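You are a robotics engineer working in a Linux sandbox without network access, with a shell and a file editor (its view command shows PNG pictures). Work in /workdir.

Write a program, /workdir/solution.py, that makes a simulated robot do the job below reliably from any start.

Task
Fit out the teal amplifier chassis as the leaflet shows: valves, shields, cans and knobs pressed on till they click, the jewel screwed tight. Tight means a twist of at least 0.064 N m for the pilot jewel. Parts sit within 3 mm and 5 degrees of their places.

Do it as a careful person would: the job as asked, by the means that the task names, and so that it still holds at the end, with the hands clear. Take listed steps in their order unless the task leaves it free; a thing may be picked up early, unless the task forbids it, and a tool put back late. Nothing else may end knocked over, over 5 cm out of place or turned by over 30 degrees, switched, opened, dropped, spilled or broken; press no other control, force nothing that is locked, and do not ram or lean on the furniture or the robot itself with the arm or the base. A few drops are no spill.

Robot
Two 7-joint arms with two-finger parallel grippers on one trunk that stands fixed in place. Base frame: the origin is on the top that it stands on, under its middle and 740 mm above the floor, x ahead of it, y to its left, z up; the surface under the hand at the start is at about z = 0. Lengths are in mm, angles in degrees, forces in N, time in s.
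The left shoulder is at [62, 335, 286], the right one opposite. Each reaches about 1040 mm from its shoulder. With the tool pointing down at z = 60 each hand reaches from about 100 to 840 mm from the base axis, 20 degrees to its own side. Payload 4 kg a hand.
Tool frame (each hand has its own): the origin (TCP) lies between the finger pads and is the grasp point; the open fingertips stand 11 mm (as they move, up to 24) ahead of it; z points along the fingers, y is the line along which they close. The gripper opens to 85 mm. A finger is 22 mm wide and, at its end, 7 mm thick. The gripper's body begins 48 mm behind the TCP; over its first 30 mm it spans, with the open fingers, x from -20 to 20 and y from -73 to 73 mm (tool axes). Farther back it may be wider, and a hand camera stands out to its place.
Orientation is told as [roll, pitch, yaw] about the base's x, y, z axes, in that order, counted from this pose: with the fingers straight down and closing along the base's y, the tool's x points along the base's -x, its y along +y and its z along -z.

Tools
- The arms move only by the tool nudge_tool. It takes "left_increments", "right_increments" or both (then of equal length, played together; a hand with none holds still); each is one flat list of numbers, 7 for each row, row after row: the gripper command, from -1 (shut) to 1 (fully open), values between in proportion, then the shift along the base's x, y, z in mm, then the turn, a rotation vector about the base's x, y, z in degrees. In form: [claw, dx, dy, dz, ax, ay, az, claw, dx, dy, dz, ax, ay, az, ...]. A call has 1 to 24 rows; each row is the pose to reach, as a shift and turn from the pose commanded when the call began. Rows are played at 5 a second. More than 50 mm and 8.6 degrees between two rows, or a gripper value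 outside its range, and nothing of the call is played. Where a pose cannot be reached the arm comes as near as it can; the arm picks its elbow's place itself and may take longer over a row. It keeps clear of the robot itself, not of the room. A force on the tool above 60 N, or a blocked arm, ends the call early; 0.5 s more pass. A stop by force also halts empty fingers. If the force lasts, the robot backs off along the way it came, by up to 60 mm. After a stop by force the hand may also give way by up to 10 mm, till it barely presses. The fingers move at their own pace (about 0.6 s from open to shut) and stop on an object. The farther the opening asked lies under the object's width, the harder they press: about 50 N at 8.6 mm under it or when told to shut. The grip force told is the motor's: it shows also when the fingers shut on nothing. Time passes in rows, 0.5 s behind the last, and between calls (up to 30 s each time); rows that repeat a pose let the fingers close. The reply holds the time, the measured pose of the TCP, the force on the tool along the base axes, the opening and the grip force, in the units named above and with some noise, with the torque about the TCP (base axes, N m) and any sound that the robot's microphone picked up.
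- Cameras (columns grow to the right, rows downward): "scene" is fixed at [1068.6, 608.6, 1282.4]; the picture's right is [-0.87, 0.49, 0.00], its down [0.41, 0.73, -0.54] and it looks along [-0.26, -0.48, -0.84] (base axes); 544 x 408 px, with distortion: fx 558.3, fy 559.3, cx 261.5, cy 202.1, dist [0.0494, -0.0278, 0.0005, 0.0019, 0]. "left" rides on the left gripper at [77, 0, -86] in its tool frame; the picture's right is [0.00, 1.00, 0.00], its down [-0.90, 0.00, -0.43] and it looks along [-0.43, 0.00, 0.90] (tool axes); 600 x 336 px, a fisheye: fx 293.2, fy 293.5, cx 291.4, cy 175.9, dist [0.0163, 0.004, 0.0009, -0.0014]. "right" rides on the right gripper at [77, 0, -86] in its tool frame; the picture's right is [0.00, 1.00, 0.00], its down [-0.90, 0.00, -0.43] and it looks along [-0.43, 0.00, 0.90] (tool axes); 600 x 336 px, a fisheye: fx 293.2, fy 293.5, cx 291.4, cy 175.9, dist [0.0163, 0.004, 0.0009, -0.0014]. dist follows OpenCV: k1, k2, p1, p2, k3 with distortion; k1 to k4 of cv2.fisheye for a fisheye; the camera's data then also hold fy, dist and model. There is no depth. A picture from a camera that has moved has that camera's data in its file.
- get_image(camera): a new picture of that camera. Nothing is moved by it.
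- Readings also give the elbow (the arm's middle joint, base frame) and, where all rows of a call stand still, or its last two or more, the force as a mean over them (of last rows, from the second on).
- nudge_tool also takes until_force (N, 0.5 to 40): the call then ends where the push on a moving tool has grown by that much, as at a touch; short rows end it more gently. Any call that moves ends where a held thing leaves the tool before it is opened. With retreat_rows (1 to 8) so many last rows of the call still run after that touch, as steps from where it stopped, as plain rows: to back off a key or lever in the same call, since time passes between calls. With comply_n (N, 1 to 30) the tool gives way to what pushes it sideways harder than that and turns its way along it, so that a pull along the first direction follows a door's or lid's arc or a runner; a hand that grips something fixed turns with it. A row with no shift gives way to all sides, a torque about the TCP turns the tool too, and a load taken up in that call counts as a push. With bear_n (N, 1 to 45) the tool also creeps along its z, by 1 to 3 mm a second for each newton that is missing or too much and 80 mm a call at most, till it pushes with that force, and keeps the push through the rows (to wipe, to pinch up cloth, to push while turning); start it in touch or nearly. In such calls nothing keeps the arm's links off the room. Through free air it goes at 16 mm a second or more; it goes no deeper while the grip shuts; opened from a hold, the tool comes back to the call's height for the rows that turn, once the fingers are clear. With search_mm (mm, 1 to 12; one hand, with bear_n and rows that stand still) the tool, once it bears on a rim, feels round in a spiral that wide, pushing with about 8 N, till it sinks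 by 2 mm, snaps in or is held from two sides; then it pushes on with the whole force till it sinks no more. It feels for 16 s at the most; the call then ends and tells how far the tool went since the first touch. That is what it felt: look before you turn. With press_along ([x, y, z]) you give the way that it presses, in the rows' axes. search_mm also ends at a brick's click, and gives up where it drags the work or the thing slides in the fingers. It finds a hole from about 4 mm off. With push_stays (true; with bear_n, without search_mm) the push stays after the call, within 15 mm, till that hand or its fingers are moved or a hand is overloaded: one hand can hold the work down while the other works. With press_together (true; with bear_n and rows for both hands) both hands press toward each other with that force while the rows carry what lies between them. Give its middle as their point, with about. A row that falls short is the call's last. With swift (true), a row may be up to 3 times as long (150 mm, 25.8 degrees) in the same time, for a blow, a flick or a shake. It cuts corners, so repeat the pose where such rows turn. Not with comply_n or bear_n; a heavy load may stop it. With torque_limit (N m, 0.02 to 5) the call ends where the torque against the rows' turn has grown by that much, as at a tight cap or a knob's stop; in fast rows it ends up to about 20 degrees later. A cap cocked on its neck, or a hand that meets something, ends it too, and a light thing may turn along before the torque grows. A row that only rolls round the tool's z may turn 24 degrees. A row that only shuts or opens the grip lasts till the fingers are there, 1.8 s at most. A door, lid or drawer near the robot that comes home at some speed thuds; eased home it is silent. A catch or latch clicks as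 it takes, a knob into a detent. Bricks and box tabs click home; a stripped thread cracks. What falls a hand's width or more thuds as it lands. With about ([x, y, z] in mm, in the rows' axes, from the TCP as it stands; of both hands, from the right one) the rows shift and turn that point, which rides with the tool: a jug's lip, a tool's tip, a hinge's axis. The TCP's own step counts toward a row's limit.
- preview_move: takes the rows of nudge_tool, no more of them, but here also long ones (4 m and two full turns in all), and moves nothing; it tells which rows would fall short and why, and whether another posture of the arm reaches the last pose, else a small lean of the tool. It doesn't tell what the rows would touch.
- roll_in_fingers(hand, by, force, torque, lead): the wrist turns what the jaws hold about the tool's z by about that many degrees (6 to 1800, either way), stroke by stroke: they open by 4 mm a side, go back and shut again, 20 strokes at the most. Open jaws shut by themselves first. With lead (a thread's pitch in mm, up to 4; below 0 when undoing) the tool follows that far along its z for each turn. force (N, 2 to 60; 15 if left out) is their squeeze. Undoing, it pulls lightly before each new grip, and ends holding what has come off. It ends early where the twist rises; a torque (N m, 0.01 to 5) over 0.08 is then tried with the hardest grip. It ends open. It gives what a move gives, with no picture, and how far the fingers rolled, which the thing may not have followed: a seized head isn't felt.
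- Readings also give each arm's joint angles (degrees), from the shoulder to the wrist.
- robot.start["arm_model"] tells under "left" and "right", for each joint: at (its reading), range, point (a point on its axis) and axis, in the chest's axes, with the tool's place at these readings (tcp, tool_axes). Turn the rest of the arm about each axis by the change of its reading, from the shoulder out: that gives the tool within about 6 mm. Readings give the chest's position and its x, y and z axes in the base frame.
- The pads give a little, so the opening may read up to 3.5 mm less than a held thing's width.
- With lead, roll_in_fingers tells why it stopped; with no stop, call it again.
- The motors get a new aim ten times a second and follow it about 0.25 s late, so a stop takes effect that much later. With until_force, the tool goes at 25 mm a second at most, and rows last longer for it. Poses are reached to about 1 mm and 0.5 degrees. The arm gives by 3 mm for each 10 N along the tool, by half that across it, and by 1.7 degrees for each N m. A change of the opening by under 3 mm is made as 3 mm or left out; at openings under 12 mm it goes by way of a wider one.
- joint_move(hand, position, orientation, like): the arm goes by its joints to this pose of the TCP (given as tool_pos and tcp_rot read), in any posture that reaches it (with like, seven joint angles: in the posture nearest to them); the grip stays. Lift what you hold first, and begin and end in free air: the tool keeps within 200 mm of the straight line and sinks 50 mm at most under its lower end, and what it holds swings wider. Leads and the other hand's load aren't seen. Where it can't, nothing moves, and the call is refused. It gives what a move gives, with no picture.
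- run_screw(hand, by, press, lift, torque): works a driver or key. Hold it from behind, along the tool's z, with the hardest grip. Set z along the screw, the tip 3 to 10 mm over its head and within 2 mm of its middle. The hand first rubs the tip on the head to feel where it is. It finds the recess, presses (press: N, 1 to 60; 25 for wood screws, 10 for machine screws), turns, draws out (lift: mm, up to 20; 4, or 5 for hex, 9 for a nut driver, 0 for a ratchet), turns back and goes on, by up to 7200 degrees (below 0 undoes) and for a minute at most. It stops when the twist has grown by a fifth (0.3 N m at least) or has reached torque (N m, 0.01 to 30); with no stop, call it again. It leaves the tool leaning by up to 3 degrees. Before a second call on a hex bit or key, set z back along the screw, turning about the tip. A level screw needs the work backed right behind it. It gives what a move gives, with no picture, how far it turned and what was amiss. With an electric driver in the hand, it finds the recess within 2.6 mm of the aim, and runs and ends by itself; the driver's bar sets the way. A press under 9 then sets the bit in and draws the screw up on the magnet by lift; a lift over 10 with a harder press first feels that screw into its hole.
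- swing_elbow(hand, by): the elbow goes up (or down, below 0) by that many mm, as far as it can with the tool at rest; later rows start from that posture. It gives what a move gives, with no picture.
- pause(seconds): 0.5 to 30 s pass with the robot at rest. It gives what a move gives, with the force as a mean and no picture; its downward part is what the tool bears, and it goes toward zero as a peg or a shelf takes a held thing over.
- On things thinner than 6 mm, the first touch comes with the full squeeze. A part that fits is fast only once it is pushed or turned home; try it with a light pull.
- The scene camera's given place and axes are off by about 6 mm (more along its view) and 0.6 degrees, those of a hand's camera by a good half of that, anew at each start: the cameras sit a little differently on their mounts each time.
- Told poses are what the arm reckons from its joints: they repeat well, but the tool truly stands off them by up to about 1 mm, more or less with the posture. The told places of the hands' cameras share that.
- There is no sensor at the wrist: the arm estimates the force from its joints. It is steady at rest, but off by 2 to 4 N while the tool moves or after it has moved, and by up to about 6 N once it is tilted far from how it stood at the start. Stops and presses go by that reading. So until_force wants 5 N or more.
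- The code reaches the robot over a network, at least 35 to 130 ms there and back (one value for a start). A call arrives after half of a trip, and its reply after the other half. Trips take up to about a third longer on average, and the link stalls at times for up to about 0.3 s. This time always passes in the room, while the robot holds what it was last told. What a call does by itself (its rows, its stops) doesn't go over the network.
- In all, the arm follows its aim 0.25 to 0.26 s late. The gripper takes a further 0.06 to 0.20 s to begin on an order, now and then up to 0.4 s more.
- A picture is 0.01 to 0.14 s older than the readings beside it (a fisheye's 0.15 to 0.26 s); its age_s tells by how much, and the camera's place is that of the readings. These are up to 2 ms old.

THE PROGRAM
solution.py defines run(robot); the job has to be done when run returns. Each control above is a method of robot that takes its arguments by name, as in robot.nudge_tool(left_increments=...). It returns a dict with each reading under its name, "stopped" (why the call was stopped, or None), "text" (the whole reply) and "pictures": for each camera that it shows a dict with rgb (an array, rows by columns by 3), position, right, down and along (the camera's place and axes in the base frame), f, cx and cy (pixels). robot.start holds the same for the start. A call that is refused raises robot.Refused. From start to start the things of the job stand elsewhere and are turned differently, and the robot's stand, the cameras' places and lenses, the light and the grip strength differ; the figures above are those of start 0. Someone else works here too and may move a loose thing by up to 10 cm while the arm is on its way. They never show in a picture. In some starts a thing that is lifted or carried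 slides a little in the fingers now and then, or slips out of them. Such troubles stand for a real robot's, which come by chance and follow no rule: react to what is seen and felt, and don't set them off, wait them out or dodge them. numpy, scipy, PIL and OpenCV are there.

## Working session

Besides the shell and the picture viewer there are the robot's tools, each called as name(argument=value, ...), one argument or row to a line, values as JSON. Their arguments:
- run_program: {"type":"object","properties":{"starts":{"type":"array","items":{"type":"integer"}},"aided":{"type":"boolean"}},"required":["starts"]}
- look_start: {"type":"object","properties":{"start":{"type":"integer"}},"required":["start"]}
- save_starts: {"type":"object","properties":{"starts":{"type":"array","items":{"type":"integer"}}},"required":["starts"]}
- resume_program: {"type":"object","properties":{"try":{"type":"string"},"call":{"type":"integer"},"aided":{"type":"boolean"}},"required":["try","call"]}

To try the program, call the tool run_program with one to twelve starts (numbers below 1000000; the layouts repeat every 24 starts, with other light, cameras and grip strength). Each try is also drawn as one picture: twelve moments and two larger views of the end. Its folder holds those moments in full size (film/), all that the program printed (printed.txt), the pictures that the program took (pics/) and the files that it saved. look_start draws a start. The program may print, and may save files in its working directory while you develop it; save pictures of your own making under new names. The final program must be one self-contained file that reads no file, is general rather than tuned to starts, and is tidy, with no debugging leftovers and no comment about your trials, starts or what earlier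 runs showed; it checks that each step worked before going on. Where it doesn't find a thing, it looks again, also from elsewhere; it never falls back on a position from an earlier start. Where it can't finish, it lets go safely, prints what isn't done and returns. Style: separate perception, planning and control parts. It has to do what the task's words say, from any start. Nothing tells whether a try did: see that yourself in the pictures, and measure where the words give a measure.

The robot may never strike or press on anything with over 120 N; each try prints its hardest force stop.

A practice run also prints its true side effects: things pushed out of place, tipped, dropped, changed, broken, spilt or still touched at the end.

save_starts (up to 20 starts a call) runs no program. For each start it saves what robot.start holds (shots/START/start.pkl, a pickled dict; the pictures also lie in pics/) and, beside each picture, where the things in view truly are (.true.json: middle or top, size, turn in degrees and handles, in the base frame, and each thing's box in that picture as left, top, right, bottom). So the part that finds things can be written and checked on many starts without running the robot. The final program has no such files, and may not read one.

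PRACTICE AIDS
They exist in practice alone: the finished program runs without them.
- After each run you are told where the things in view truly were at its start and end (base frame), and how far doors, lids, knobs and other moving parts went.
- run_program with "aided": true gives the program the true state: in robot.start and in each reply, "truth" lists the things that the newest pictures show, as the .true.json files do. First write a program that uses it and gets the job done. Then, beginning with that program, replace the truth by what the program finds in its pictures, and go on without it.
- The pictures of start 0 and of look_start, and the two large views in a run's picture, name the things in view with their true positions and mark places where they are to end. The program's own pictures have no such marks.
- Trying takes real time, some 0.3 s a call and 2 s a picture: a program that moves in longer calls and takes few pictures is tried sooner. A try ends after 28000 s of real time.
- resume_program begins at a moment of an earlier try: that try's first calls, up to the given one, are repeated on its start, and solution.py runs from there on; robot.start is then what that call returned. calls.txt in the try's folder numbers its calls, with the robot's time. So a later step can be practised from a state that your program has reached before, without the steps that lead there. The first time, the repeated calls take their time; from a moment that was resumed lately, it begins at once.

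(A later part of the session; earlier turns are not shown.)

```bash
cd /workdir && cat src/f_job.py
```

```text
# ======================================================================================
# The job
# ======================================================================================

ABOVE_EVERYTHING = Obstacles([(pose_of((0, 0, 268), np.eye(3)), (2000, 2000, 4))])
SURVEY_DISTANCE, CLOSE_DISTANCE, HAND_DISTANCE = 385.0, 195.0, 140.0
DAB_FORCE, GRIP_PUSH, TIP_PUSH = 16.0, 44.0, 53.0
JEWEL_TORQUE = 0.18
MOST_DABS, MOST_SETBACKS, MOST_MOVES = 32, 9, 25


class Job:
    def __init__(self, robot):
        self.arms = {side: Arm(robot, side) for side in SHOULDERS}
        self.bench = Bench()
        self.planner = Planner(self.bench)
        self.inspected, self.surveys, self.counted, self.lost_chassis = [], 0, 0, False
        self.setbacks, self.moves = collections.Counter(), collections.Counter()

    # Getting about and looking

    def travel(self, arm, goal, obstacles):
        for _ in range(3):
            legs = plan_route(arm.side, arm.pose, goal, arm.twist, arm.spheres, obstacles)
            if legs is None:
                raise Setback("there is no free way")
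            arm.follow(legs)
            if "force" in (arm.reply["stopped"] or ""):
                self.lost_chassis = True
                raise Setback("the arm touched something on its way")
            arm.raise_elbow()
            if arm.held and not arm.holds(arm.held.kind):
                raise Setback("the part slipped out")
            if arm.is_at(goal):
                return
        raise Setback("the arm fell short")

    def park(self, arm, obstacles):
        outward = np.sign(SHOULDERS[arm.side][1])
        goal = pose_of((480, 560 * outward, 310), turn(UP, 180) @ TOOL_DOWN)
        if not arm.is_at(goal, 30, 180):
            self.travel(arm, goal, obstacles)

    def take_turn(self, side, obstacles):
        """The arm of one side, with the other out of its way."""
        for other in self.arms.values():
            if other.side != side:
                self.park(other, obstacles)
        return self.arms[side]

    def look(self, arm, wishes, distance, obstacles, spread=False):
        """Views for wishes of (target, direction to see it from, tool pose to stay near or None)."""
        views, used = [], []
        for target, direction, like in wishes:
            like = arm.pose if like is None else like
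            plan = plan_look(arm.side, like, target, direction, distance, arm.spheres, obstacles, used if spread else ())
            if plan:
                with contextlib.suppress(Setback):
                    self.travel(arm, plan[0], obstacles)
                    views.append(arm.view(plan[2]))
                    used.append(plan[1])
        return views

    def survey(self):
        """Look over the whole bench from above, each arm taking its own side, and each time from other places."""
        obstacles = ABOVE_EVERYTHING if self.bench.chassis is None else self.bench.obstacles()
        views, straying = [], min(self.surveys, 3) / 3
        for side in SHOULDERS:
            arm, outward = self.take_turn(side, obstacles), np.sign(SHOULDERS[side][1])
            if not arm.held:
                arm.set_opening(FULL_OPENING)
            across = np.array([60, 240, 420]) * outward
            targets = [np.array([x, y, 0]) for row, x in enumerate((770, 600, 440, 300)) for y in across[::(-1) ** (row + 1)]]
            strays = straying * self.planner.chance.uniform(-1, 1, (len(targets), 3)) * (1 - UP)
            like = pose_of(np.zeros(3), turn(UP, 180) @ TOOL_DOWN)
            wishes = [(target + 50 * stray, unit(UP + 0.4 * stray[[1, 0, 2]]), like) for target, stray in zip(targets, strays)]
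            views += self.look(arm, wishes, SURVEY_DISTANCE - 70 * straying, obstacles)
        self.surveys += 1
        if not self.bench.locate(views):
            raise Setback("the chassis is not in sight")
        self.bench.check_fitted(views)
        self.bench.update(views)
        self.inspected, self.counted, self.lost_chassis = [], self.bench.part_count, False
        return views

    def circle_chassis(self, side):
        """Close views of the chassis from all round."""
        obstacles = self.bench.obstacles()
        wishes = [(apply(self.bench.chassis, [(x, 10, DECK_TOP)])[0], turn(UP, 2 * yaw) @ unit([0.5, 0, 1]),
                   pose_of(np.zeros(3), turn(UP, yaw) @ TOOL_DOWN))
                  for x, yaw in zip((-80, 60, -30, 90, -80, 30), range(55, 306, 50))]
        return self.look(self.take_turn(side, obstacles), wishes, CLOSE_DISTANCE, obstacles)

    def get_to_know_bench(self):
        """Survey the bench, learn from the chassis how the cameras sit on the hands, and read the survey anew with that."""
        views = self.survey()
        close_views = self.circle_chassis("right") + self.circle_chassis("left")
        cameras = [arm.camera for arm in self.arms.values()]
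        chassis = fit_layout(self.bench.chassis, self.bench.landmarks(), close_views, cameras, (12, 6, 3, 1.5))[0]
        self.bench.locate(views)
        self.bench.chassis, self.bench.loose = chassis, []
        self.bench.update(views + close_views)
        self.counted = self.bench.part_count

    def inspect(self, side, part):
        """Look closely at a part from three sides, two of them toward its ends."""
        obstacles = self.bench.obstacles()
        arm = self.take_turn(side, obstacles)
        level = frame_along(part.axis)[:, 1]
        lengthwise = np.cross(level, UP)
        slant = 1.1 if part.kind is SHIELD and part.tilt > 45 else 0.55
        directions = [unit(UP + slant * lengthwise), unit(UP + 0.3 * level), unit(UP - slant * lengthwise)]
        views = self.look(arm, [(part.centre, direction, None) for direction in directions], CLOSE_DISTANCE, obstacles, True)
        self.inspected += [body for body in self.bench.update(views) if np.linalg.norm(body.centre - part.centre) < 50]
        if part in self.bench.loose:
            self.bench.loose.remove(part)

    # Handling parts

    def check_held(self, arm, distance=HAND_DISTANCE):
        """Look at how the part sits in the fingers."""
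        view = arm.view(distance)
        if not arm.holds(arm.held.kind):
            raise Setback("the part slipped out")
        seen = find_held(arm.held, view, arm.pose)
        if seen and np.linalg.norm(seen.at(0) - arm.held.at(0)) > 3:
            arm.held = seen
        return view

    def pick(self, move):
        part, obstacles = move.part, self.bench.obstacles(move.part)
        arm = self.take_turn(move.side, self.bench.obstacles())
        self.travel(arm, shifted(move.grasp, UP * HOVER), self.bench.obstacles())
        arm.set_opening(widest_opening(part.kind, move.grasp, obstacles))
        seen, explained = fit_body(part, [arm.view(HAND_DISTANCE + HOVER)], (0.5, 0.5, 0.1, 0.3, 0.6))
        if explained < 12 or np.linalg.norm(seen.centre - part.centre) > 3.5:
            raise Setback("the part is not where it was")
        if arm.feel_to(move.grasp) > 3:
            raise Setback("something is in the fingers' way")
        arm.set_opening(0)
        if not arm.holds(part.kind):
            raise Setback("the fingers missed the part")
        arm.held = centred_in_hand(part, arm.pose)
        self.bench.loose.remove(part)
        arm.rise(HOVER)
        return arm

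    def hold_over(self, arm, goal, hover):
        """The tool pose that has the held part at a height over a goal, in the goal's attitude."""
        holds = Holds(goal, np.linalg.inv(arm.held.frame)[None], self.bench.obstacles(), hover, (arm.side,), -1.0)
        if holds.merit[arm.side][0] == -np.inf:
            raise Setback("the part cannot be set down there from this grip")
        return shifted(holds.poses[arm.side][0], UP * hover)

    def let_go(self, arm):
        """Open the fingers and lift them. Returns the part as it was held last."""
        part = arm.held.moved(arm.pose)
        arm.set_opening(widest_opening(part.kind, arm.pose, self.bench.obstacles()))
        arm.held = None
        arm.rise(HOVER)
        return part

    def set_down(self, arm, goal):
        self.travel(arm, self.hold_over(arm, goal, 25), self.bench.obstacles())
        self.check_held(arm)
        target = tool_for(arm.held, goal, arm.pose)
        arm.follow([glide(arm.pose, shifted(target, UP * 10))])
        arm.feel_to(shifted(target, UP * -6), 1.5)
        self.bench.loose.append(Body(goal.kind, self.let_go(arm).centre, goal.axis, 1.0))

    def line_up(self, arm, place):
        """Bring the held part over its place, looking from high above and from close by. Returns the seated tool pose."""
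        low = self.hold_over(arm, self.bench.seat(place), hover_for(place))
        self.travel(arm, within_reach(arm.side, shifted(low, UP * (100 - hover_for(place))), 715), self.bench.obstacles())
        for distance in (HAND_DISTANCE + 30, HAND_DISTANCE):
            if distance == HAND_DISTANCE:
                self.travel(arm, self.hold_over(arm, self.bench.seat(place), hover_for(place)), self.bench.obstacles())
            if not self.bench.refit_chassis(self.check_held(arm, distance)):
                self.lost_chassis = True
                raise Setback("the chassis is not where it was")
        return tool_for(arm.held, self.bench.seat(place), arm.pose)

    def find_mouth(self, arm, place, seated):
        """Dab the part on its mount round the aim till it sinks in."""
        search, seat, arm.sounds = MouthSearch(place, seated[:3, 1]), self.bench.seat(place), ""
        for _ in range(MOST_DABS):
            clear = max(search.rim + 2.5, place.rim + 4)
            above = shifted(seated, (*search.next_offset(), clear))
            if search.dabs:
                arm.play([shifted(arm.pose, UP * (above[2, 3] - arm.pose[2, 3]))] * 2 + [above] * 2)
            elif arm.feel_to(above) > 5:
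                break
            for force in (DAB_FORCE, DAB_FORCE + 10):
                arm.push(force, seated[2, 3] - 5)
                foot = arm.held.moved(arm.pose).at(0) - seat.at(0)
                if foot[2] > search.rim - 0.9 or search.is_deep(foot[2]):
                    break
            search.dabs.append((foot[:2], foot[2]))
            if "snap" in arm.sounds or search.is_deep(foot[2]):
                return
            if not arm.holds(place.kind) or foot[2] < -4:
                break
        arm.rise(hover_for(place))
        raise Setback("the part did not find the mouth of its mount")

    def leave_on_mount(self, arm, place, height):
        """Let go of a part that stands in its mount's mouth, some height over its seat."""
        self.let_go(arm)
        part = self.bench.seat(place).moved(pose_of(UP * height, np.eye(3)))
        self.bench.loose.append(part)
        return part

    def press_on(self, arm, place, seated):
        """Press a part on till it clicks: by the grip, and with the fingertips where that is not firm enough."""
        arm.push(GRIP_PUSH, seated[2, 3] - 6)
        part = self.leave_on_mount(arm, place, 2)
        if "snap" not in arm.sounds:
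            plan = plan_press(part, self.bench.obstacles(part))
            if plan is None:
                raise Setback("the part's top is out of reach")
            arm = self.take_turn(plan[0], self.bench.obstacles())
            self.travel(arm, shifted(plan[1], UP * 20), self.bench.obstacles())
            arm.sounds = ""
            arm.set_opening(press_opening(part.kind))
            arm.feel_to(shifted(plan[1], UP * -12), 2)
            arm.push(TIP_PUSH, plan[1][2, 3] - 14)
            arm.rise(HOVER)
            if "snap" not in arm.sounds:
                raise Setback("the part did not click")
        self.bench.loose.remove(part)

    def screw_on(self, arm, place, seated):
        """Turn the jewel on, stroke by stroke, till it is found tight twice running."""
        part = self.leave_on_mount(arm, place, 1.5)
        plan = plan_strokes(part, self.bench.obstacles(part))
        if plan is None:
            raise Setback("there is no room to turn the jewel")
        side, start, stroke = plan
        arm = self.take_turn(side, self.bench.obstacles())
        self.travel(arm, shifted(start, UP * 20), self.bench.obstacles())
        arm.set_opening(part.kind.width + 10)
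        if arm.feel_to(start) > 3:
            raise Setback("something is in the fingers' way")
        turned, tight_strokes = 0, 0
        while tight_strokes < 2:
            if turned > 2500:
                raise Setback("the jewel does not come tight")
            arm.follow([glide(arm.pose, start)])
            angle, tight = arm.roll(stroke, JEWEL_TORQUE)
            turned, tight_strokes = turned + max(angle, 5), (tight_strokes + 1) * tight
        arm.rise(HOVER)
        self.bench.loose.remove(part)

    def free_hand(self, arm):
        """Put down what an arm still holds, and lift its fingers clear."""
        if arm.held and arm.holds(arm.held.kind):
            for stop in self.planner.stops_for(arm.held.moved(arm.pose)):
                with contextlib.suppress(Setback):
                    if arm.held:
                        self.set_down(arm, stop)
        else:
            if arm.held or arm.pose[2, 3] < 200:
                arm.set_opening(max(arm.reading("width") + 6, 30))
                arm.rise(HOVER)
            arm.held = None

    def recover(self):
        """After a setback: free the hands, and look over the bench if something may have come adrift."""
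        popped = any("pop" in arm.sounds for arm in self.arms.values())
        for arm in self.arms.values():
            arm.sounds = ""
            if not (self.lost_chassis and arm.held and arm.holds(arm.held.kind)):
                self.free_hand(arm)
        self.inspected = []
        if popped or self.lost_chassis or self.bench.part_count < self.counted:
            self.survey()

    # The leaflet's steps

    def next_place(self):
        """Of the first step that is not done, the place with the fewest setbacks; far ones come before near ones."""
        for step in LEAFLET_STEPS:
            if places := [place for place in step if place not in self.bench.fitted]:
                return min(places, key=lambda place: (self.setbacks[place] // 2, -round(self.bench.seat(place).centre[0] / 30)))
        return None

    def advance(self, place):
        """Do the next thing toward filling a place: look for a part, inspect it, or move it."""
        for arm in self.arms.values():
            if arm.held:
                self.free_hand(arm)
        if self.bench.part_count < self.counted:
            self.survey()
        parts = [part for part in self.bench.loose if part.kind is place.kind]
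        moves = [move for part in parts if (move := self.planner.move_for(part, place, 0.4 * self.setbacks[place]))]
        if not moves:
            self.survey()
            raise Setback("no part is at hand")
        move = max(moves, key=lambda move: move.merit + 3 * (move.part in self.inspected))
        if move.part not in self.inspected:
            return self.inspect(move.side, move.part)
        self.inspected = []
        arm = self.pick(move)
        if not move.final:
            return self.set_down(arm, move.goal)
        seated = self.line_up(arm, place)
        self.find_mouth(arm, place, seated)
        (self.screw_on if place.kind is JEWEL else self.press_on)(arm, place, seated)
        self.bench.fitted.append(place)

    def work(self):
        for _ in range(3):
            with contextlib.suppress(Setback):
                if self.bench.chassis is None:
                    self.get_to_know_bench()
        while self.bench.chassis is not None and (place := self.next_place()):
            self.moves[place] += 1
            if self.setbacks[place] >= MOST_SETBACKS or self.moves[place] > MOST_MOVES:
                break
            try:
                self.advance(place)
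                if not self.next_place():
                    self.bench.check_fitted(self.circle_chassis("left" if self.bench.chassis[1, 3] > 0 else "right"))
            except Setback as setback:
                print(f"{place.kind.name}: {setback}")
                self.setbacks[place] += 1
                with contextlib.suppress(Setback):
                    self.recover()

    def stand_back(self):
        for arm in self.arms.values():
            with contextlib.suppress(Setback):
                self.free_hand(arm)
                self.park(arm, ABOVE_EVERYTHING if self.bench.chassis is None else self.bench.obstacles())


def run(robot):
    job = Job(robot)
    job.work()
    job.stand_back()
    missing = [place.kind.name for step in LEAFLET_STEPS for place in step if place not in job.bench.fitted]
    print("Not fitted: " + ", ".join(missing) if missing else "All parts are fitted.")
```

```bash
cd /workdir && cat src/a_models.py src/b1_camera.py src/b2_network.py
```

```text
"""Fit out the valve amplifier chassis as its leaflet shows.

The file has five parts: models of the things, perception, planning, control and the job itself.
The table of the segmentation network's weights closes it. Lengths are in mm, angles in degrees,
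forces in N. Poses are 4 x 4 matrices in the base frame.
"""
import base64
import collections
import contextlib
import functools
import itertools
import lzma
from dataclasses import dataclass, field

import cv2
import numpy as np
from scipy.optimize import least_squares
from scipy.spatial.transform import Rotation

# ======================================================================================
# Models
# ======================================================================================

UP = np.array([0.0, 0.0, 1.0])
TOOL_DOWN = np.diag([-1.0, 1.0, -1.0])


def unit(v):
    v = np.asarray(v, float)
    return v / np.maximum(np.linalg.norm(v, axis=-1, keepdims=True), 1e-9)


def dot(a, b):
    return np.sum(a * b, axis=-1)


def angle_between(a, b):
    return np.degrees(np.arccos(np.clip(dot(unit(a), unit(b)), -1, 1)))


def wrap(angle):
    return (angle + 180) % 360 - 180


def heading_of(vector):
    return np.degrees(np.arctan2(vector[..., 1], vector[..., 0]))


def turn(axis, angle):
    """Rotation matrices about an axis; the angle may be an array."""
    vectors = np.asarray(angle, float)[..., None] * unit(axis)
    return Rotation.from_rotvec(vectors.reshape(-1, 3), degrees=True).as_matrix().reshape(vectors.shape + (3,))


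def turn_vector(rotation):
    return Rotation.from_matrix(rotation).as_rotvec(degrees=True)


def pose_of(position, rotation):
    position, rotation = np.asarray(position, float), np.asarray(rotation, float)
    pose = np.zeros(np.broadcast_shapes(position.shape[:-1], rotation.shape[:-2]) + (4, 4))
    pose[..., :3, :3], pose[..., :3, 3], pose[..., 3, 3] = rotation, position, 1
    return pose


def shifted(pose, offset):
    return pose_of(pose[..., :3, 3] + offset, pose[..., :3, :3])


def apply(pose, points):
    return np.asarray(points, float) @ np.swapaxes(pose[..., :3, :3], -1, -2) + pose[..., None, :3, 3]


def frame_along(axis):
    """A rotation whose z is the axis and whose y is level."""
    level = np.cross(UP, axis)
    y = unit(level) if np.linalg.norm(level) > 1e-6 else np.array([0.0, 1.0, 0.0])
    return np.stack([np.cross(y, axis), y, axis], axis=-1)


@dataclass(frozen=True, eq=False)
class Kind:
    """A solid of revolution: convex pieces, each a list of (height over the foot, radius)."""
    name: str
    pieces: tuple
    plug: float = 0.0
    hold: tuple = (0.0, 0.0)
    width: float = 0.0

    @property
    def length(self):
        return self.pieces[-1][-1][0]

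    @property
    def radius(self):
        return max(r for piece in self.pieces for _, r in piece)


RECTIFIER = Kind("rectifier valve", (((0, 9), (11, 9)), ((11, 16.3), (31, 16.3)),
                                     ((31, 15.6), (67, 15.6), (73, 12.5), (77.5, 7), (79, 2))), 11, (11, 68), 32)
POWER_VALVE = Kind("power valve", (((0, 9), (11, 9)), ((11, 18.5), (31, 18.5)),
                                   ((31, 18), (78, 18), (85, 14.5), (91, 8), (93, 2))), 11, (11, 80), 37)
SMALL_VALVE = Kind("small valve", (((0, 5.5), (7, 5.5)), ((7, 9.8), (45, 9.8), (50, 7.5), (53, 3), (55, 0.8))),
                   7, (7, 46), 20)
SHIELD = Kind("valve shield", (((0, 13.4), (62, 13.4)),), 0, (0, 62), 27)
CAN = Kind("capacitor can", (((0, 9), (11, 9)), ((11, 15.7), (59, 15.7))), 11, (11, 59), 31.5)
KNOB = Kind("control knob", (((0, 13.3), (3, 13.3)), ((3, 11.6), (20, 10.8))), 0, (3, 20), 24)
JEWEL = Kind("pilot jewel", (((0, 11), (13, 11)), ((13, 9.6), (17, 9.2), (20.5, 5.5), (22, 1))), 0, (0, 15), 23)
BIG_SOCKET = Kind("big socket", (((0, 16.6),),))
SMALL_SOCKET = Kind("small socket", (((0, 11.3),),))
SHAFT = Kind("shaft", (((0, 6), (3, 6)), ((3, 3), (15, 3))))
STUD = Kind("stud", (((0, 10), (3, 10)), ((3, 4.5), (11, 4.5))))
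BIG_RING = Kind("big holder ring", (((0, 19), (12, 19)),))
SMALL_RING = Kind("small holder ring", (((0, 15.5), (8, 15.5)),))
LEAD_PLUG = Kind("test lead's plug", (((0, 2.5), (15, 5.5)), ((15, 7.3), (49, 7.3)), ((49, 3.2), (79, 3.2))))
PART_KINDS = (RECTIFIER, POWER_VALVE, SMALL_VALVE, SHIELD, CAN, KNOB, JEWEL)
KINDS = PART_KINDS + (BIG_SOCKET, SMALL_SOCKET, SHAFT, STUD, BIG_RING, SMALL_RING, LEAD_PLUG)
MOUNT_FOOT = {BIG_SOCKET: 69.0, SMALL_SOCKET: 65.0, SHAFT: 57.0, STUD: 57.0}


@dataclass(eq=False)
class Body:
    """A thing of some kind in its place; the axis runs from its foot to its top."""
    kind: Kind
    centre: np.ndarray
    axis: np.ndarray = field(default_factory=UP.copy)
    sureness: float = 0.0
    evidence: int = 0

    def at(self, height):
        return self.centre + (np.asarray(height, float)[..., None] - self.kind.length / 2) * self.axis

    @property
    def tilt(self):
        return float(angle_between(self.axis, UP))

    @property
    def rests_flat(self):
        return abs(wrap(4 * self.tilt)) < 6

    @property
    def frame(self):
        return pose_of(self.centre, frame_along(self.axis))

    def overlaps(self, other):
        """Whether two bodies lie so deep in each other that they cannot both be there."""
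        own, others = (body.at(np.linspace(0.25, 0.75, 7) * body.kind.length) for body in (self, other))
        return np.linalg.norm(own[:, None] - others, axis=-1).min() < 0.6 * (self.kind.radius + other.kind.radius)

    def moved(self, pose):
        return Body(self.kind, apply(pose, [self.centre])[0], pose[:3, :3] @ self.axis)


def level_pose(x, y, yaw):
    return pose_of(np.stack(np.broadcast_arrays(x, y, 0.0), axis=-1), turn(UP, yaw))


def standing(kind, foot):
    return Body(kind, np.asarray(foot, float) + UP * kind.length / 2)


def lying(kind, point, heading):
    return Body(kind, np.asarray(point, float) + UP * kind.width / 2, turn(UP, heading)[:, 0])


class Obstacles:
    """Boxes, given as (pose, half size), and bodies, with the distance of spheres from them."""

    def __init__(self, boxes=(), bodies=()):
        self.solids = [(pose, np.asarray(half, float)) for pose, half in boxes]
        for body in bodies:
            for piece in body.kind.pieces:
                low, high = piece[0][0], piece[-1][0]
                self.solids.append((pose_of(body.at((low + high) / 2), frame_along(body.axis)),
                                    np.array([max(r for _, r in piece), (high - low) / 2])))

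    def distances(self, centres, radii, enough=15.0):
        """Each sphere's distance from the nearest solid, up to `enough`."""
        points = np.ascontiguousarray(centres.reshape(-1, 3).T, np.float32)
        radii = np.broadcast_to(radii, centres.shape[:-1]).astype(np.float32).ravel()
        result = np.full(len(radii), enough, np.float32)
        low, high = (points - radii).min(axis=1, initial=np.inf), (points + radii).max(axis=1, initial=-np.inf)
        for pose, half in self.solids:
            middle, bound = pose[:3, 3], abs(pose[:3, :3]) @ (half if len(half) == 3 else half[[0, 0, 1]]) + enough
            if np.all(middle + bound > low) and np.all(middle - bound < high):
                near = np.flatnonzero(points[2] - radii < np.float32(middle[2] + bound[2]))
                for k in (0, 1):
                    near = near[abs(points[k, near] - middle[k]) - radii[near] < bound[k]]
                local = abs(pose[:3, :3].T @ (points[:, near] - middle[:, None]))
                out = (local if len(half) == 3 else np.array([np.hypot(*local[:2]), local[2]])) - half[:, None]
                distance = np.linalg.norm(np.maximum(out, 0), axis=0) + np.minimum(out.max(axis=0), 0)
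                result[near] = np.minimum(result[near], distance - radii[near])
        return result.reshape(centres.shape[:-1])

    def gap(self, poses, spheres, enough=15.0):
        """For each pose, the least distance of the spheres (x, y, z, radius) that ride with it."""
        return self.distances(apply(poses, spheres[:, :3]), spheres[:, 3], enough).min(axis=-1)


BOARD_TOP = 12.0
DECK_TOP = 57.0
# Boxes of the chassis in its own frame, as (middle, half size): the deck and two transformers.
CHASSIS_BOXES = (((0, 0, 34.5), (185, 100, 22.5)), ((-139, 68, 84.5), (32, 23, 27.5)), ((148.5, 68, 84.5), (25, 23, 27.5)))


@dataclass(frozen=True)
class Place:
    """A place on the deck: the part that goes there, the mount that takes it, and the seated foot's height."""
    kind: Kind
    mount: Kind
    xy: tuple
    seat: float

    @property
    def rim(self):
        """How high over its seat the part stands when it misses the mount's mouth."""
        return MOUNT_FOOT[self.mount] + self.mount.length - self.seat

    @property
    def seated(self):
        return standing(self.kind, (*self.xy, self.seat))


SMALL_XY = ((0, 2), (62, 2), (124, 2))
LEAFLET_STEPS = (
    (Place(RECTIFIER, BIG_SOCKET, (-56, 66), 58),) + tuple(Place(POWER_VALVE, BIG_SOCKET, (x, 66), 58) for x in (12, 80)),
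    tuple(Place(SMALL_VALVE, SMALL_SOCKET, xy, 58) for xy in SMALL_XY),
    tuple(Place(SHIELD, SMALL_SOCKET, xy, 57) for xy in SMALL_XY),
    tuple(Place(CAN, BIG_SOCKET, (x, -4), 58) for x in (-140, -72)),
    (Place(JEWEL, STUD, (-140, -66), 59.5),) + tuple(Place(KNOB, SHAFT, (x, -62), 60) for x in (-50, 12, 74, 136)),
)
MOUNTS = {place.xy: standing(place.mount, (*place.xy, MOUNT_FOOT[place.mount])) for step in LEAFLET_STEPS for place in step}

# The board in its own frame: half its size and the rings that it carries.
BOARD_HALF = (158.0, 379.0, 6.0)
BOARD_RINGS = [standing(BIG_RING if y < 0 or (x, y) == (-115, 260) else SMALL_RING, (x, y, BOARD_TOP))
               for x in (-115, -40) for y in (-335, -260, 260, 335)]
LEAFLET_HALF, LEAFLET_LEAN = (6.0, 211.0, 148.5), 27.0
LEAD_THICKNESS = 4.0

FULL_OPENING = 85.0
PAD_LENGTH = 37.5
PAD_HALF_WIDTH = 11.0
CAMERA_IN_TOOL = pose_of([77, 0, -86], np.array([[0, 1, 0], [-0.9029, 0, -0.4298], [-0.4298, 0, 0.9029]]).T)


def tip_ahead(opening):
    """How far the fingertips stand ahead of the TCP; the fingers swing on 57 mm links."""
    return 24.3 - 57 + np.sqrt(57 ** 2 - (opening / 2 - 5.4) ** 2)


# ======================================================================================
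# Perception
# ======================================================================================

def small_pose(values):
    """A pose from a shift and a rotation vector."""
    return pose_of(values[:3], Rotation.from_rotvec(values[3:], degrees=True).as_matrix())


class Fisheye:
    """The lens of a hand camera; points and rays are in the camera's axes."""

    def __init__(self, picture):
        self.focal = np.array([picture["f"], picture["fy"]])
        self.middle = np.array([picture["cx"], picture["cy"]])
        self.terms = np.append(picture["dist"][::-1], 1)

    def project(self, points):
        off_axis = np.arctan2(np.linalg.norm(points[..., :2], axis=-1), points[..., 2])
        bent = off_axis * np.polyval(self.terms, off_axis ** 2)
        return unit(points[..., :2]) * bent[..., None] * self.focal + self.middle

    def rays(self, pixels):
        flat = (pixels - self.middle) / self.focal
        off_axis = bent = np.linalg.norm(flat, axis=-1, keepdims=True)
        for _ in range(5):
            off_axis = bent / np.polyval(self.terms, off_axis ** 2)
        return np.concatenate([unit(flat) * np.sin(off_axis), np.cos(off_axis)], axis=-1)


def finger_mask(lens, mount, opening, shape):
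    """The pixels that the hand's own fingers may cover."""
    tip, half = tip_ahead(opening), opening / 2
    blocks = ([(x, half + y, tip - back) for x in (-12, 12) for y, back in ((-0.5, -1), (8, -1), (15, 7), (-0.5, 39), (15, 39))],
              [(x, half + y, tip - back) for x in (-15, 15) for y, back in ((-1, 36), (16, 32), (30, 42), (32, 56), (0, 56))],
              [(x, y, z) for x in (-20, 20) for y, z in ((half - 1, tip - 38), (half + 12, tip - 38), (4, -70), (30, -70))],
              [(x, y, z) for x in (-12, 12) for y, z in ((half + 28, tip - 42), (half, tip - 50), (30, -80),
                                                         (62 + opening / 7, -62 - opening / 5))])
    mask = np.zeros(shape, np.uint8)
    for block in blocks:
        for side in (1, -1):
            corners = apply(np.linalg.inv(CAMERA_IN_TOOL @ mount), np.array(block) * [1, side, 1])
            cv2.fillConvexPoly(mask, cv2.convexHull(np.round(lens.project(corners)).astype(np.int32)), 1)
    return cv2.dilate(mask, np.ones((5, 5))) > 0


# The network is a small U-net. A layer adds to its input ("same"), halves the picture ("down") or
# doubles it ("up"), and has so many filters, each of which is used in four quarter turns.
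LAYERS = (("same", 8), ("down", 12), ("same", 12), ("down", 16), ("same", 16), ("down", 20), ("same", 20), ("same", 20),
          ("up", 16), ("same", 16), ("up", 12), ("same", 12), ("up", 8), ("same", 8), ("same", 8))
CLASSES = ("background",) + KINDS + ("leaflet", "cloth")


@functools.cache
def network_filters():
    """The filters and biases: of the first layer, of LAYERS, and of the four outputs from coarse to fine."""
    widths = [8] + [width for _, width in LAYERS]
    shapes = [(4, 4, 3, 1, 8)] + [(3, 3, a, 4, b) for a, b in itertools.pairwise(widths)]
    shapes += [(1, 1, width, 4, len(CLASSES) + 3) for width in (20, 16, 12, 8)]
    data, offset, filters = lzma.decompress(base64.b85decode("".join(WEIGHTS.split()))), 0, []
    for shape in shapes:
        numbers = np.frombuffer(data, "<f4", 1 + shape[-1], offset)
        steps = np.frombuffer(data, np.int8, int(np.prod(shape)), offset + numbers.nbytes)
        offset += numbers.nbytes + steps.nbytes
        copies = [np.rot90(np.roll(steps.reshape(shape) * numbers[0], k, 3), k) for k in range(4)]
        filters.append((np.stack(copies, axis=-1).reshape(*shape[:2], -1, 4 * shape[-1]), np.repeat(numbers[1:], 4)))
    return filters


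def convolve(maps, weights, bias, stride=1):
    padded = np.pad(maps, ((1, 1), (1, 1), (0, 0)))
    rows, columns = maps.shape[:2]
    result = np.tile(bias, (rows // stride, columns // stride, 1))
    for i, j in np.ndindex(weights.shape[:2]):
        result += padded[i:i + rows:stride, j:j + columns:stride] @ weights[i, j]
    return result


def segment(rgb):
    """For each cell of 2 x 2 pixels: the chance of each class, the way to its thing's middle and that thing's axis."""
    filters = network_filters()
    outputs = iter(filters[-4:])
    maps, skipped, total = convolve((np.sqrt(rgb / np.float32(255)) - 0.6) * 4, *filters[0], stride=2), [], 0
    for (step, _), layer in zip(LAYERS, filters[1:]):
        active = np.maximum(maps, 0)
        if step == "same":
            maps = maps + convolve(active, *layer)
        elif step == "down":
            skipped.append(maps)
            maps = convolve(cv2.resize(active, None, fx=0.5, fy=0.5), *layer)
        else:
            total = cv2.resize(total + active @ next(outputs)[0][0, 0], None, fx=2, fy=2)
            maps = skipped.pop() + convolve(active, *layer).repeat(2, axis=0).repeat(2, axis=1)
    weights, bias = next(outputs)
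    total = (total + np.maximum(maps, 0) @ weights[0, 0] + bias).reshape(*maps.shape[:2], -1, 4)
    levels = total[..., :-2, :].mean(axis=-1)
    arrows = (total[..., -2:, [0, 3]] - total[..., -2:, [2, 1]]) / 2
    odds = np.exp(levels[..., :-1] - levels[..., :-1].max(axis=-1, keepdims=True))
    return odds / odds.sum(axis=-1, keepdims=True), arrows[..., 0, :] * 8, np.dstack([arrows[..., 1, :], levels[..., -1]])
```

```bash
cd /workdir && cat src/b3_view.py src/b4_fit.py src/b5_bench.py
```

```text
PIXELS_PER_MM = 1.5


@dataclass(eq=False)
class Camera:
    """A hand camera. The mount is its true pose in its told one."""
    mount: np.ndarray = field(default_factory=lambda: np.eye(4))


@dataclass(eq=False)
class Sighting:
    """A thing in one view: its cells by kind, the ray to its middle and its axis (short where unsure)."""
    view: "View"
    cells: np.ndarray
    local_ray: np.ndarray
    local_axis: np.ndarray

    @property
    def kind(self):
        return KINDS[int(np.argmax(self.cells))]

    @property
    def ray(self):
        return self.view.pose[:3, :3] @ self.local_ray

    @property
    def axis(self):
        return self.view.pose[:3, :3] @ self.local_axis

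    def at_height(self, z):
        return self.view.eye + self.ray * (z - self.view.eye[2]) / min(self.ray[2], -0.01)


class View:
    """What the network finds in a hand camera's picture of things that lie at about some distance."""

    def __init__(self, picture, camera, opening, distance):
        self.camera, self.lens, self.range = camera, Fisheye(picture), 1.7 * distance
        axes = np.column_stack([picture["right"], picture["down"], picture["along"]])
        self.told = pose_of(picture["position"], Rotation.from_matrix(axes).as_matrix())
        rgb = np.ascontiguousarray(picture["rgb"])
        scale = min(PIXELS_PER_MM * distance / picture["f"], 1.4)
        size = [16 * round(pixels * scale / 16) for pixels in rgb.shape[1::-1]]
        self.chance, to_middle, axes = segment(cv2.resize(rgb, size, interpolation=cv2.INTER_AREA if scale < 0.9 else cv2.INTER_LINEAR))
        self.cell = 2 * np.divide(rgb.shape[1::-1], size)
        hidden = finger_mask(self.lens, camera.mount, opening, rgb.shape[:2]) | (cv2.blur(rgb, (5, 5)).max(axis=-1) < 3)
        self.clear = cv2.resize(hidden.astype(np.float32), self.chance.shape[1::-1], interpolation=cv2.INTER_AREA) == 0
        self.clear[[0, -1]] = self.clear[:, [0, -1]] = False
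        cells = np.dstack(np.indices(self.clear.shape)[::-1])
        self.part_chance = self.chance[..., 1:1 + len(PART_KINDS)].sum(axis=-1)
        fixture_chance = self.chance[..., 1:1 + len(KINDS)].sum(axis=-1) - self.part_chance
        self.sightings, self.outlines = [], {}
        for loose, chance, usable in ((True, self.part_chance, self.clear),
                                      (False, fixture_chance, self.clear & (self.part_chance < 0.3))):
            inside = usable & (chance > 0.5)
            self.sightings += self._group((cells + to_middle)[inside], self.chance[inside], axes[inside])
            self.outlines[loose] = self._trace(chance, usable, cells, cells + to_middle)

    @property
    def pose(self):
        return self.told @ self.camera.mount

    @property
    def eye(self):
        return self.pose[:3, 3]

    def _rays(self, cells):
        return self.lens.rays((cells + 0.5) * self.cell - 0.5)

    def _group(self, votes, chances, axes):
        """Things are where many cells agree on a middle."""
        margin = 12
        heap = np.zeros(np.add(self.clear.shape, 2 * margin), np.float32)
        np.add.at(heap, tuple(np.clip(np.round(votes[:, ::-1]).astype(int) + margin, 0, np.subtract(heap.shape, 1)).T), 1)
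        heap = cv2.GaussianBlur(heap, (0, 0), 2)
        peaks = np.argwhere((heap == cv2.dilate(heap, np.ones((9, 9)))) & (heap > 0.35))[:, ::-1] - margin
        if not len(peaks):
            return []
        distances = np.linalg.norm(votes[:, None] - peaks, axis=-1)
        sightings = []
        for k in range(len(peaks)):
            members = (distances.argmin(axis=1) == k) & (distances[:, k] < 7)
            if members.sum() >= 12:
                ray = self._rays(np.median(votes[members], axis=0))
                to_ray = turn(np.cross(UP, ray), angle_between(UP, ray))
                sightings.append(Sighting(self, chances[members, 1:1 + len(KINDS)].sum(axis=0), ray,
                                          to_ray @ axes[members].mean(axis=0)))
        return sightings

    def _trace(self, chance, usable, cells, votes):
        """Rays to where the chance passes one half, and to the middle of the thing that each point belongs to."""
        points, middles = [], []
        for a, b in itertools.permutations((slice(1, None), slice(None, -1))):
            for inner, outer in ((a, b), ((slice(None), a), (slice(None), b))):
                edge = usable[inner] & usable[outer] & (chance[inner] > 0.5) & (chance[outer] <= 0.5)
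                share = (chance[inner][edge] - 0.5) / (chance[inner][edge] - chance[outer][edge])
                points.append(cells[inner][edge] + share[:, None] * (cells[outer][edge] - cells[inner][edge]))
                middles.append(votes[inner][edge])
        return self._rays(np.concatenate(points)), self._rays(np.concatenate(middles))

    def sample(self, values, points):
        """A map's values where points appear, and whether each point is within range and in the picture's clear part."""
        local = (np.asarray(points) - self.eye) @ self.pose[:3, :3]
        cells = np.clip((self.lens.project(local) + 0.5) / self.cell, 0, np.subtract(self.clear.shape[::-1], 1)).astype(int)
        rows, columns = cells[..., 1], cells[..., 0]
        return values[rows, columns], self.clear[rows, columns] & (np.linalg.norm(local, axis=-1) < self.range)

    def chance_of(self, name):
        return self.chance[..., CLASSES.index(name)]

    def outline_near(self, body, reach, most=70):
        """Rays (camera axes) of the outline points that belong to a body and lie within reach of its outline."""
        rays, middles = self.outlines[body.kind in PART_KINDS]
        local = body.moved(np.linalg.inv(self.pose))
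        rays = rays[np.linalg.norm(middles * np.linalg.norm(local.centre) - local.centre, axis=1)
                    < reach + 6 + body.kind.length / 6]
        rays = rays[abs(outline_gap(local, np.zeros(3), rays)) < reach]
        return rays[np.linspace(0, len(rays) - 1, min(len(rays), most)).astype(int)]


def outline_gap(body, eyes, rays):
    """How far each ray passes outside a body's outline; below 0 it meets the body."""
    around = np.linspace(0, 2 * np.pi, 32, endpoint=False)
    across = unit(np.cross(rays, body.axis + 1e-6))
    lengthwise = np.cross(rays, across)
    foot = body.at(0) - eyes
    beside = dot(across, foot)[:, None] * np.cos(around) + dot(lengthwise, foot)[:, None] * np.sin(around)
    rise = (lengthwise @ body.axis)[:, None] * np.sin(around)
    girth = np.sqrt(np.maximum(1 - rise ** 2, 0))
    extents = [functools.reduce(np.maximum, (height * rise + radius * girth for height, radius in piece))
               for piece in body.kind.pieces]
    return np.min([-(beside + extent).min(axis=1) for extent in extents], axis=0)


def fit_outlines(build, spread, views, reaches=(6, 2.5)):
    """Fit the values, from zero, for which the bodies of build(values) match the outlines in the views.

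    The spread tells how far each value is expected to be from zero. Returns the values and
    the number of outline points that they explain.
    """
    values, explained = np.zeros(len(spread)), 0
    for reach in reaches:
        traced = [[view.outline_near(body, reach) for view in views] for body in build(values)]
        count = sum(len(rays) for per_view in traced for rays in per_view)

        def misfit(trial):
            bodies, poses = build(trial), [view.pose for view in views]
            gaps = [outline_gap(body, np.repeat([pose[:3, 3] for pose in poses], [len(rays) for rays in per_view], axis=0),
                                np.concatenate([rays @ pose[:3, :3].T for rays, pose in zip(per_view, poses)]))
                    for body, per_view in zip(bodies, traced)]
            gaps = np.concatenate(gaps) / (reach / 5)
            return np.concatenate([np.sign(gaps) * np.sqrt(np.log1p(gaps ** 2)) * reach / 5, trial / spread])

        if count < 8:
            return values, 0
        result = least_squares(misfit, values, x_scale=spread, ftol=1e-3, max_nfev=12)
        values, explained = result.x, int(np.sum(abs(result.fun[:count]) < 0.7))
    build(values)
    return values, explained


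def fit_body(body, views, spread=(6, 6, 6, 20, 20), **options):
    """A body fitted to its outlines, and the number of points that it explains."""
    frame = frame_along(body.axis)

    def build(values):
        return [Body(body.kind, body.centre + values[:3], unit(frame @ [*np.radians(values[3:]), 1]))]

    values, explained = fit_outlines(build, np.array(spread, float), views, **options)
    return build(values)[0], explained


def meeting_point(sightings):
    """The point nearest to the sightings' rays, and its largest distance from one of them."""
    across = np.array([np.eye(3) - np.outer(s.ray, s.ray) for s in sightings])
    eyes = np.array([s.view.eye for s in sightings])
    point = np.linalg.lstsq(across.sum(axis=0), np.einsum("nij,nj->i", across, eyes), rcond=None)[0]
    return point, np.linalg.norm(np.einsum("nij,nj->ni", across, point - eyes), axis=1).max()


def match_sightings(sightings):
    """Group the sightings of one thing from different views, the best borne out groups first."""
    eyes, rays = np.array([s.view.eye for s in sightings]), np.array([s.ray for s in sightings])
    shares = unit([s.cells for s in sightings])
    groups = []
    for i, j in itertools.combinations(range(len(sightings)), 2):
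        if shares[i] @ shares[j] < 0.4 or sightings[i].view is sightings[j].view or angle_between(rays[i], rays[j]) < 10:
            continue
        point, miss = meeting_point([sightings[i], sightings[j]])
        if miss < 5 and 0 < point[2] < 125:
            misses = np.linalg.norm(np.cross(point - eyes, rays), axis=1)
            near = [k for k in np.argsort(-misses) if misses[k] < 8 and shares[k] @ (shares[i] + shares[j]) > 0.6]
            group = list({sightings[k].view: k for k in near}.values())
            groups.append((np.sum(1 - misses[group] / 12) - max(point[2] - 35, 0) / 200, group))
    free, result = set(range(len(sightings))), []
    for _, group in sorted(groups, reverse=True):
        if len(group) > 1 and free.issuperset(group):
            free -= set(group)
            result.append([sightings[k] for k in group])
    return result


def body_from(group, views):
    """The body that a group of sightings shows; its `sureness` tells how clear it is which end is its foot."""
    kind = KINDS[int(np.argmax(sum(s.cells for s in group)))]
    centre, voted = meeting_point(group)[0], sum(s.axis for s in group)
    start = Body(kind, centre, unit(voted))
    if np.linalg.norm(voted) < 0.75 * len(group):
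        trials = [start] + [Body(kind, centre, turn(UP, yaw)[:, 0]) for yaw in range(0, 180, 20)]
        start = max(trials, key=lambda trial: sum(len(view.outline_near(trial, 2.5, 1000)) for view in views))
    body, explained = fit_body(start, views)
    if body.axis @ voted < 0:
        body, explained = fit_body(Body(kind, body.centre, -body.axis), views)
    body.sureness, body.evidence = float(body.axis @ voted), explained
    return body


def find_layout(template, views):
    """The level pose in which most of a template's bodies are sighted, and how many of them are."""
    heights = {body.kind: body.centre[2] for body in template}
    sightings = [s for view in views for s in view.sightings if s.kind in heights and s.ray[2] < -0.45]
    if len(sightings) < 2:
        return None, 0
    points = np.array([s.at_height(heights[s.kind])[:2] for s in sightings])
    own = np.array([body.centre[:2] for body in template])
    alike = np.array([[s.kind is body.kind for body in template] for s in sightings])
    best = (0, None, None)
    for yaw in range(0, 360, 2):
        origins = (points[:, None] - own @ turn(UP, yaw)[:2, :2].T)[alike]
        support = np.maximum(1 - np.sum((origins[:, None] - origins) ** 2, axis=-1) / 14 ** 2, 0)
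        k = np.argmax(support.sum(axis=1))
        if support[k].sum() > best[0]:
            best = (support[k].sum(), level_pose(*np.average(origins, 0, support[k]), yaw), support[k] > 0)
    return best[1], len(set(np.nonzero(alike)[1][best[2]]))


def fit_layout(pose, template, views, cameras=(), reaches=(8, 4, 2)):
    """Refine a template's level pose and, with it, the mounts of some cameras. Also returns the points explained."""
    mounts = [camera.mount for camera in cameras]

    def build(values):
        for k, camera in enumerate(cameras):
            camera.mount = mounts[k] @ small_pose(values[3 + 6 * k:9 + 6 * k])
        return [body.moved(pose @ level_pose(*values[:3])) for body in template]

    values, explained = fit_outlines(build, np.array([5, 5, 2] + [4, 4, 4, 0.6, 0.6, 0.6] * len(cameras)), views, reaches)
    return pose @ level_pose(*values[:3]), explained


def centred_in_hand(body, tool):
    """A body in the tool's frame, once the closing fingers have drawn it to their middle."""
    local = body.moved(np.linalg.inv(tool))
    return Body(body.kind, local.centre * [1, 0, 1], unit(local.axis * [1, 0, 1]))


def find_held(expected, view, tool):
    """The part between the fingers in the tool's frame, where it may have slid or swung; None if it doesn't show."""
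    pivot, across = expected.centre - expected.axis * (expected.axis @ (expected.centre - [0, 0, 12])), np.cross([0, 1, 0], expected.axis)

    def build(values):
        swing = turn([0, 1, 0], values[2])
        centre = pivot + swing @ (expected.centre - pivot) + values[0] * expected.axis + values[1] * across
        return [Body(expected.kind, centre + [0, values[3], 0], swing @ expected.axis).moved(tool)]

    values, explained = fit_outlines(build, np.array([1.0, 0.4, 1.0, 0.3]), [view], (8, 4, 2))
    held = build(values)[0].moved(np.linalg.inv(tool))
    return Body(held.kind, held.centre * [1, 0, 1], held.axis, evidence=explained) if explained > 15 else None


def settle(body, views):
    """A body that nearly stands or lies on the table, the board or the deck is taken to do so exactly."""
    for level in (0, BOARD_TOP, DECK_TOP):
        spot = (*body.centre[:2], level)
        for ideal, turns in ((standing(body.kind, spot), 0.01), (lying(body.kind, spot, heading_of(body.axis)), 10)):
            if abs(ideal.centre[2] - body.centre[2]) < 2.2 and angle_between(ideal.axis, body.axis) < 3 + 500 / body.kind.length:
                fitted = fit_body(ideal, views, (3, 3, 0.01, 0.01, turns), reaches=(2.5,))[0]
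                return Body(body.kind, fitted.centre, fitted.axis, body.sureness, body.evidence)
    return body


def find_leaflet(views):
    """The box of the leaflet, which leans back from an edge on the table."""
    shares = np.array(list(itertools.product([0], *[(-1.12, -0.92, -0.4, 0, 0.4, 0.92, 1.12)] * 2)))
    signs = np.where(abs(shares).max(axis=1) < 1, 1, -1)
    lean = pose_of(np.zeros(3), turn([0, 1, 0], -LEAFLET_LEAN)) @ pose_of(UP * LEAFLET_HALF[2], np.eye(3))
    trials = np.array(list(itertools.product(range(150, 850, 40), range(-400, 401, 50), range(-80, 81, 10))), float)
    for step in (12, 4, 1.5, 0):
        poses = level_pose(*trials.T) @ lean
        points, votes = apply(poses, shares * LEAFLET_HALF), 0
        for view in views:
            chance, shown = view.sample(view.chance_of("leaflet"), points)
            votes = votes + (shown * (chance - 0.3 * (signs > 0))) @ signs
        trials = trials[np.argmax(votes)] + np.array(list(itertools.product(range(-3, 4), repeat=3))) * [step, step, step / 4]
    return [(poses[np.argmax(votes)], LEAFLET_HALF)] if votes.max() > 12 else []


def find_cloth(views):
    """Boxes, layer upon layer, round the space that the views show to be filled with cloth."""
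    columns = np.array(list(itertools.product(range(60, 1000, 15), range(-700, 700, 15))), np.float32)
    boxes = []
    for height in range(15, 230, 30):
        points = np.column_stack([columns, np.full(len(columns), height)])
        chances, shown = np.array([view.sample(view.chance_of("cloth"), points) for view in views]).transpose(1, 0, 2)
        columns = columns[(chances * shown).sum(axis=0) > np.maximum(0.75 * shown.sum(axis=0), 1.3)]
        if len(columns) < 5:
            break
        middle, size, yaw = cv2.minAreaRect(columns)
        boxes.append((pose_of((*middle, height), turn(UP, yaw)), (*np.add(size, 24) / 2, 22)))
    return boxes


class Bench:
    """What is known of the workplace: the poses of chassis and board, the scenery, the loose things and the fitted parts."""

    def __init__(self):
        self.chassis = self.board = None
        self.scenery, self.loose, self.fitted = [], [], []

    @property
    def part_count(self):
        return len(self.fitted) + sum(body.kind in PART_KINDS for body in self.loose)

    def seat(self, place):
        return place.seated.moved(self.chassis)

    def landmarks(self):
        """What shows at each of the chassis' places, in its own frame."""
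        return list({**MOUNTS, **{place.xy: place.seated for place in self.fitted}}.values())

    def chassis_boxes(self):
        return [(self.chassis @ pose_of(middle, np.eye(3)), half) for middle, half in CHASSIS_BOXES]

    def obstacles(self, without=None, floor=True):
        boxes = self.chassis_boxes() + self.scenery
        if floor:
            boxes += [(pose_of((0, 0, LEAD_THICKNESS - 500), np.eye(3)), (2000, 2000, 500)),
                      (shifted(self.board, UP * BOARD_HALF[2]), BOARD_HALF)]
        bodies = [body.moved(self.chassis) for body in self.landmarks()] + [ring.moved(self.board) for ring in BOARD_RINGS]
        return Obstacles(boxes, bodies + [body for body in self.loose if body is not without])

    def locate(self, views):
        """Find the chassis, the board and the scenery in views of the whole bench. False if one of the first two is missing."""
        (chassis, landmarks), (board, rings) = find_layout(self.landmarks(), views), find_layout(BOARD_RINGS, views)
        if landmarks < 7 or rings < 4:
            return False
        self.chassis = fit_layout(chassis, self.landmarks(), views)[0]
        self.board = fit_layout(board, BOARD_RINGS, views)[0]
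        self.scenery = find_leaflet(views) + find_cloth(views)
        return True

    def refit_chassis(self, view):
        """Refine the chassis' pose by a close view. False if the view shows that the chassis stands elsewhere."""
        pose, explained = fit_layout(self.chassis, self.landmarks(), [view], reaches=(8, 3, 1.5))
        bare, shown = view.sample(view.chance_of("background"), apply(pose, [body.centre for body in self.landmarks()]))
        if shown.sum() > 1 and bare[shown].mean() > 0.6:
            return False
        if explained > 50:
            self.chassis = pose
        return True

    def check_fitted(self, views):
        """Strike out the fitted parts whose mounts the views show to be bare."""
        for place in list(self.fitted):
            mouth = MOUNTS[place.xy].moved(self.chassis).at(place.mount.length)
            chances = [chance for chance, shown in (view.sample(view.chance_of(place.mount), mouth) for view in views) if shown]
            if sum(chance > 0.7 for chance in chances) >= max(2, 0.3 * len(chances)):
                self.fitted.remove(place)

    def _backing(self, body, views):
        """For each view that shows a body's place, how well it bears the body out."""
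        points = body.at(np.array([0.3, 0.5, 0.7]) * body.kind.length)
        screen, result = Obstacles(self.chassis_boxes() + self.scenery), []
        for view in views:
            chance, shown = view.sample(view.part_chance if body.kind in PART_KINDS else view.chance_of(body.kind), points)
            sight = body.centre + np.arange(15, 150, 8)[:, None] * unit(view.eye - body.centre)
            if shown[1] and screen.distances(sight, 0).min() > 0:
                result.append(chance[shown].mean())
        return result

    def update(self, views):
        """Take in the loose things that the views show, and forget those that they show to be gone. Returns the former."""
        sightings = [s for view in views for s in view.sightings
                     if s.kind in (*PART_KINDS, LEAD_PLUG) and np.linalg.norm(s.at_height(60) - view.eye) < view.range]
        taken = [self.seat(place) for place in self.fitted]
        found = []
        for group in match_sightings(sightings):
            body = settle(body_from(group, [s.view for s in group]), [s.view for s in group])
            backing = self._backing(body, views)
            if body.evidence > 30 and backing and np.mean(backing) > 0.55 and not any(map(body.overlaps, taken + found)):
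                found.append(body)
        for old in self.loose:
            for body in filter(old.overlaps, found):
                if body.kind is old.kind:
                    body.sureness += np.clip(old.sureness, 0, 0.7) * (body.axis @ old.axis)
                    body.axis, body.sureness = np.copysign(1, body.sureness) * body.axis, abs(body.sureness)
        kept = [(old, self._backing(old, views)) for old in self.loose if not any(map(old.overlaps, found))]
        self.loose = found + [old for old, backing in kept if len(backing) < 2 or max(backing) > 0.5]
        return found
```

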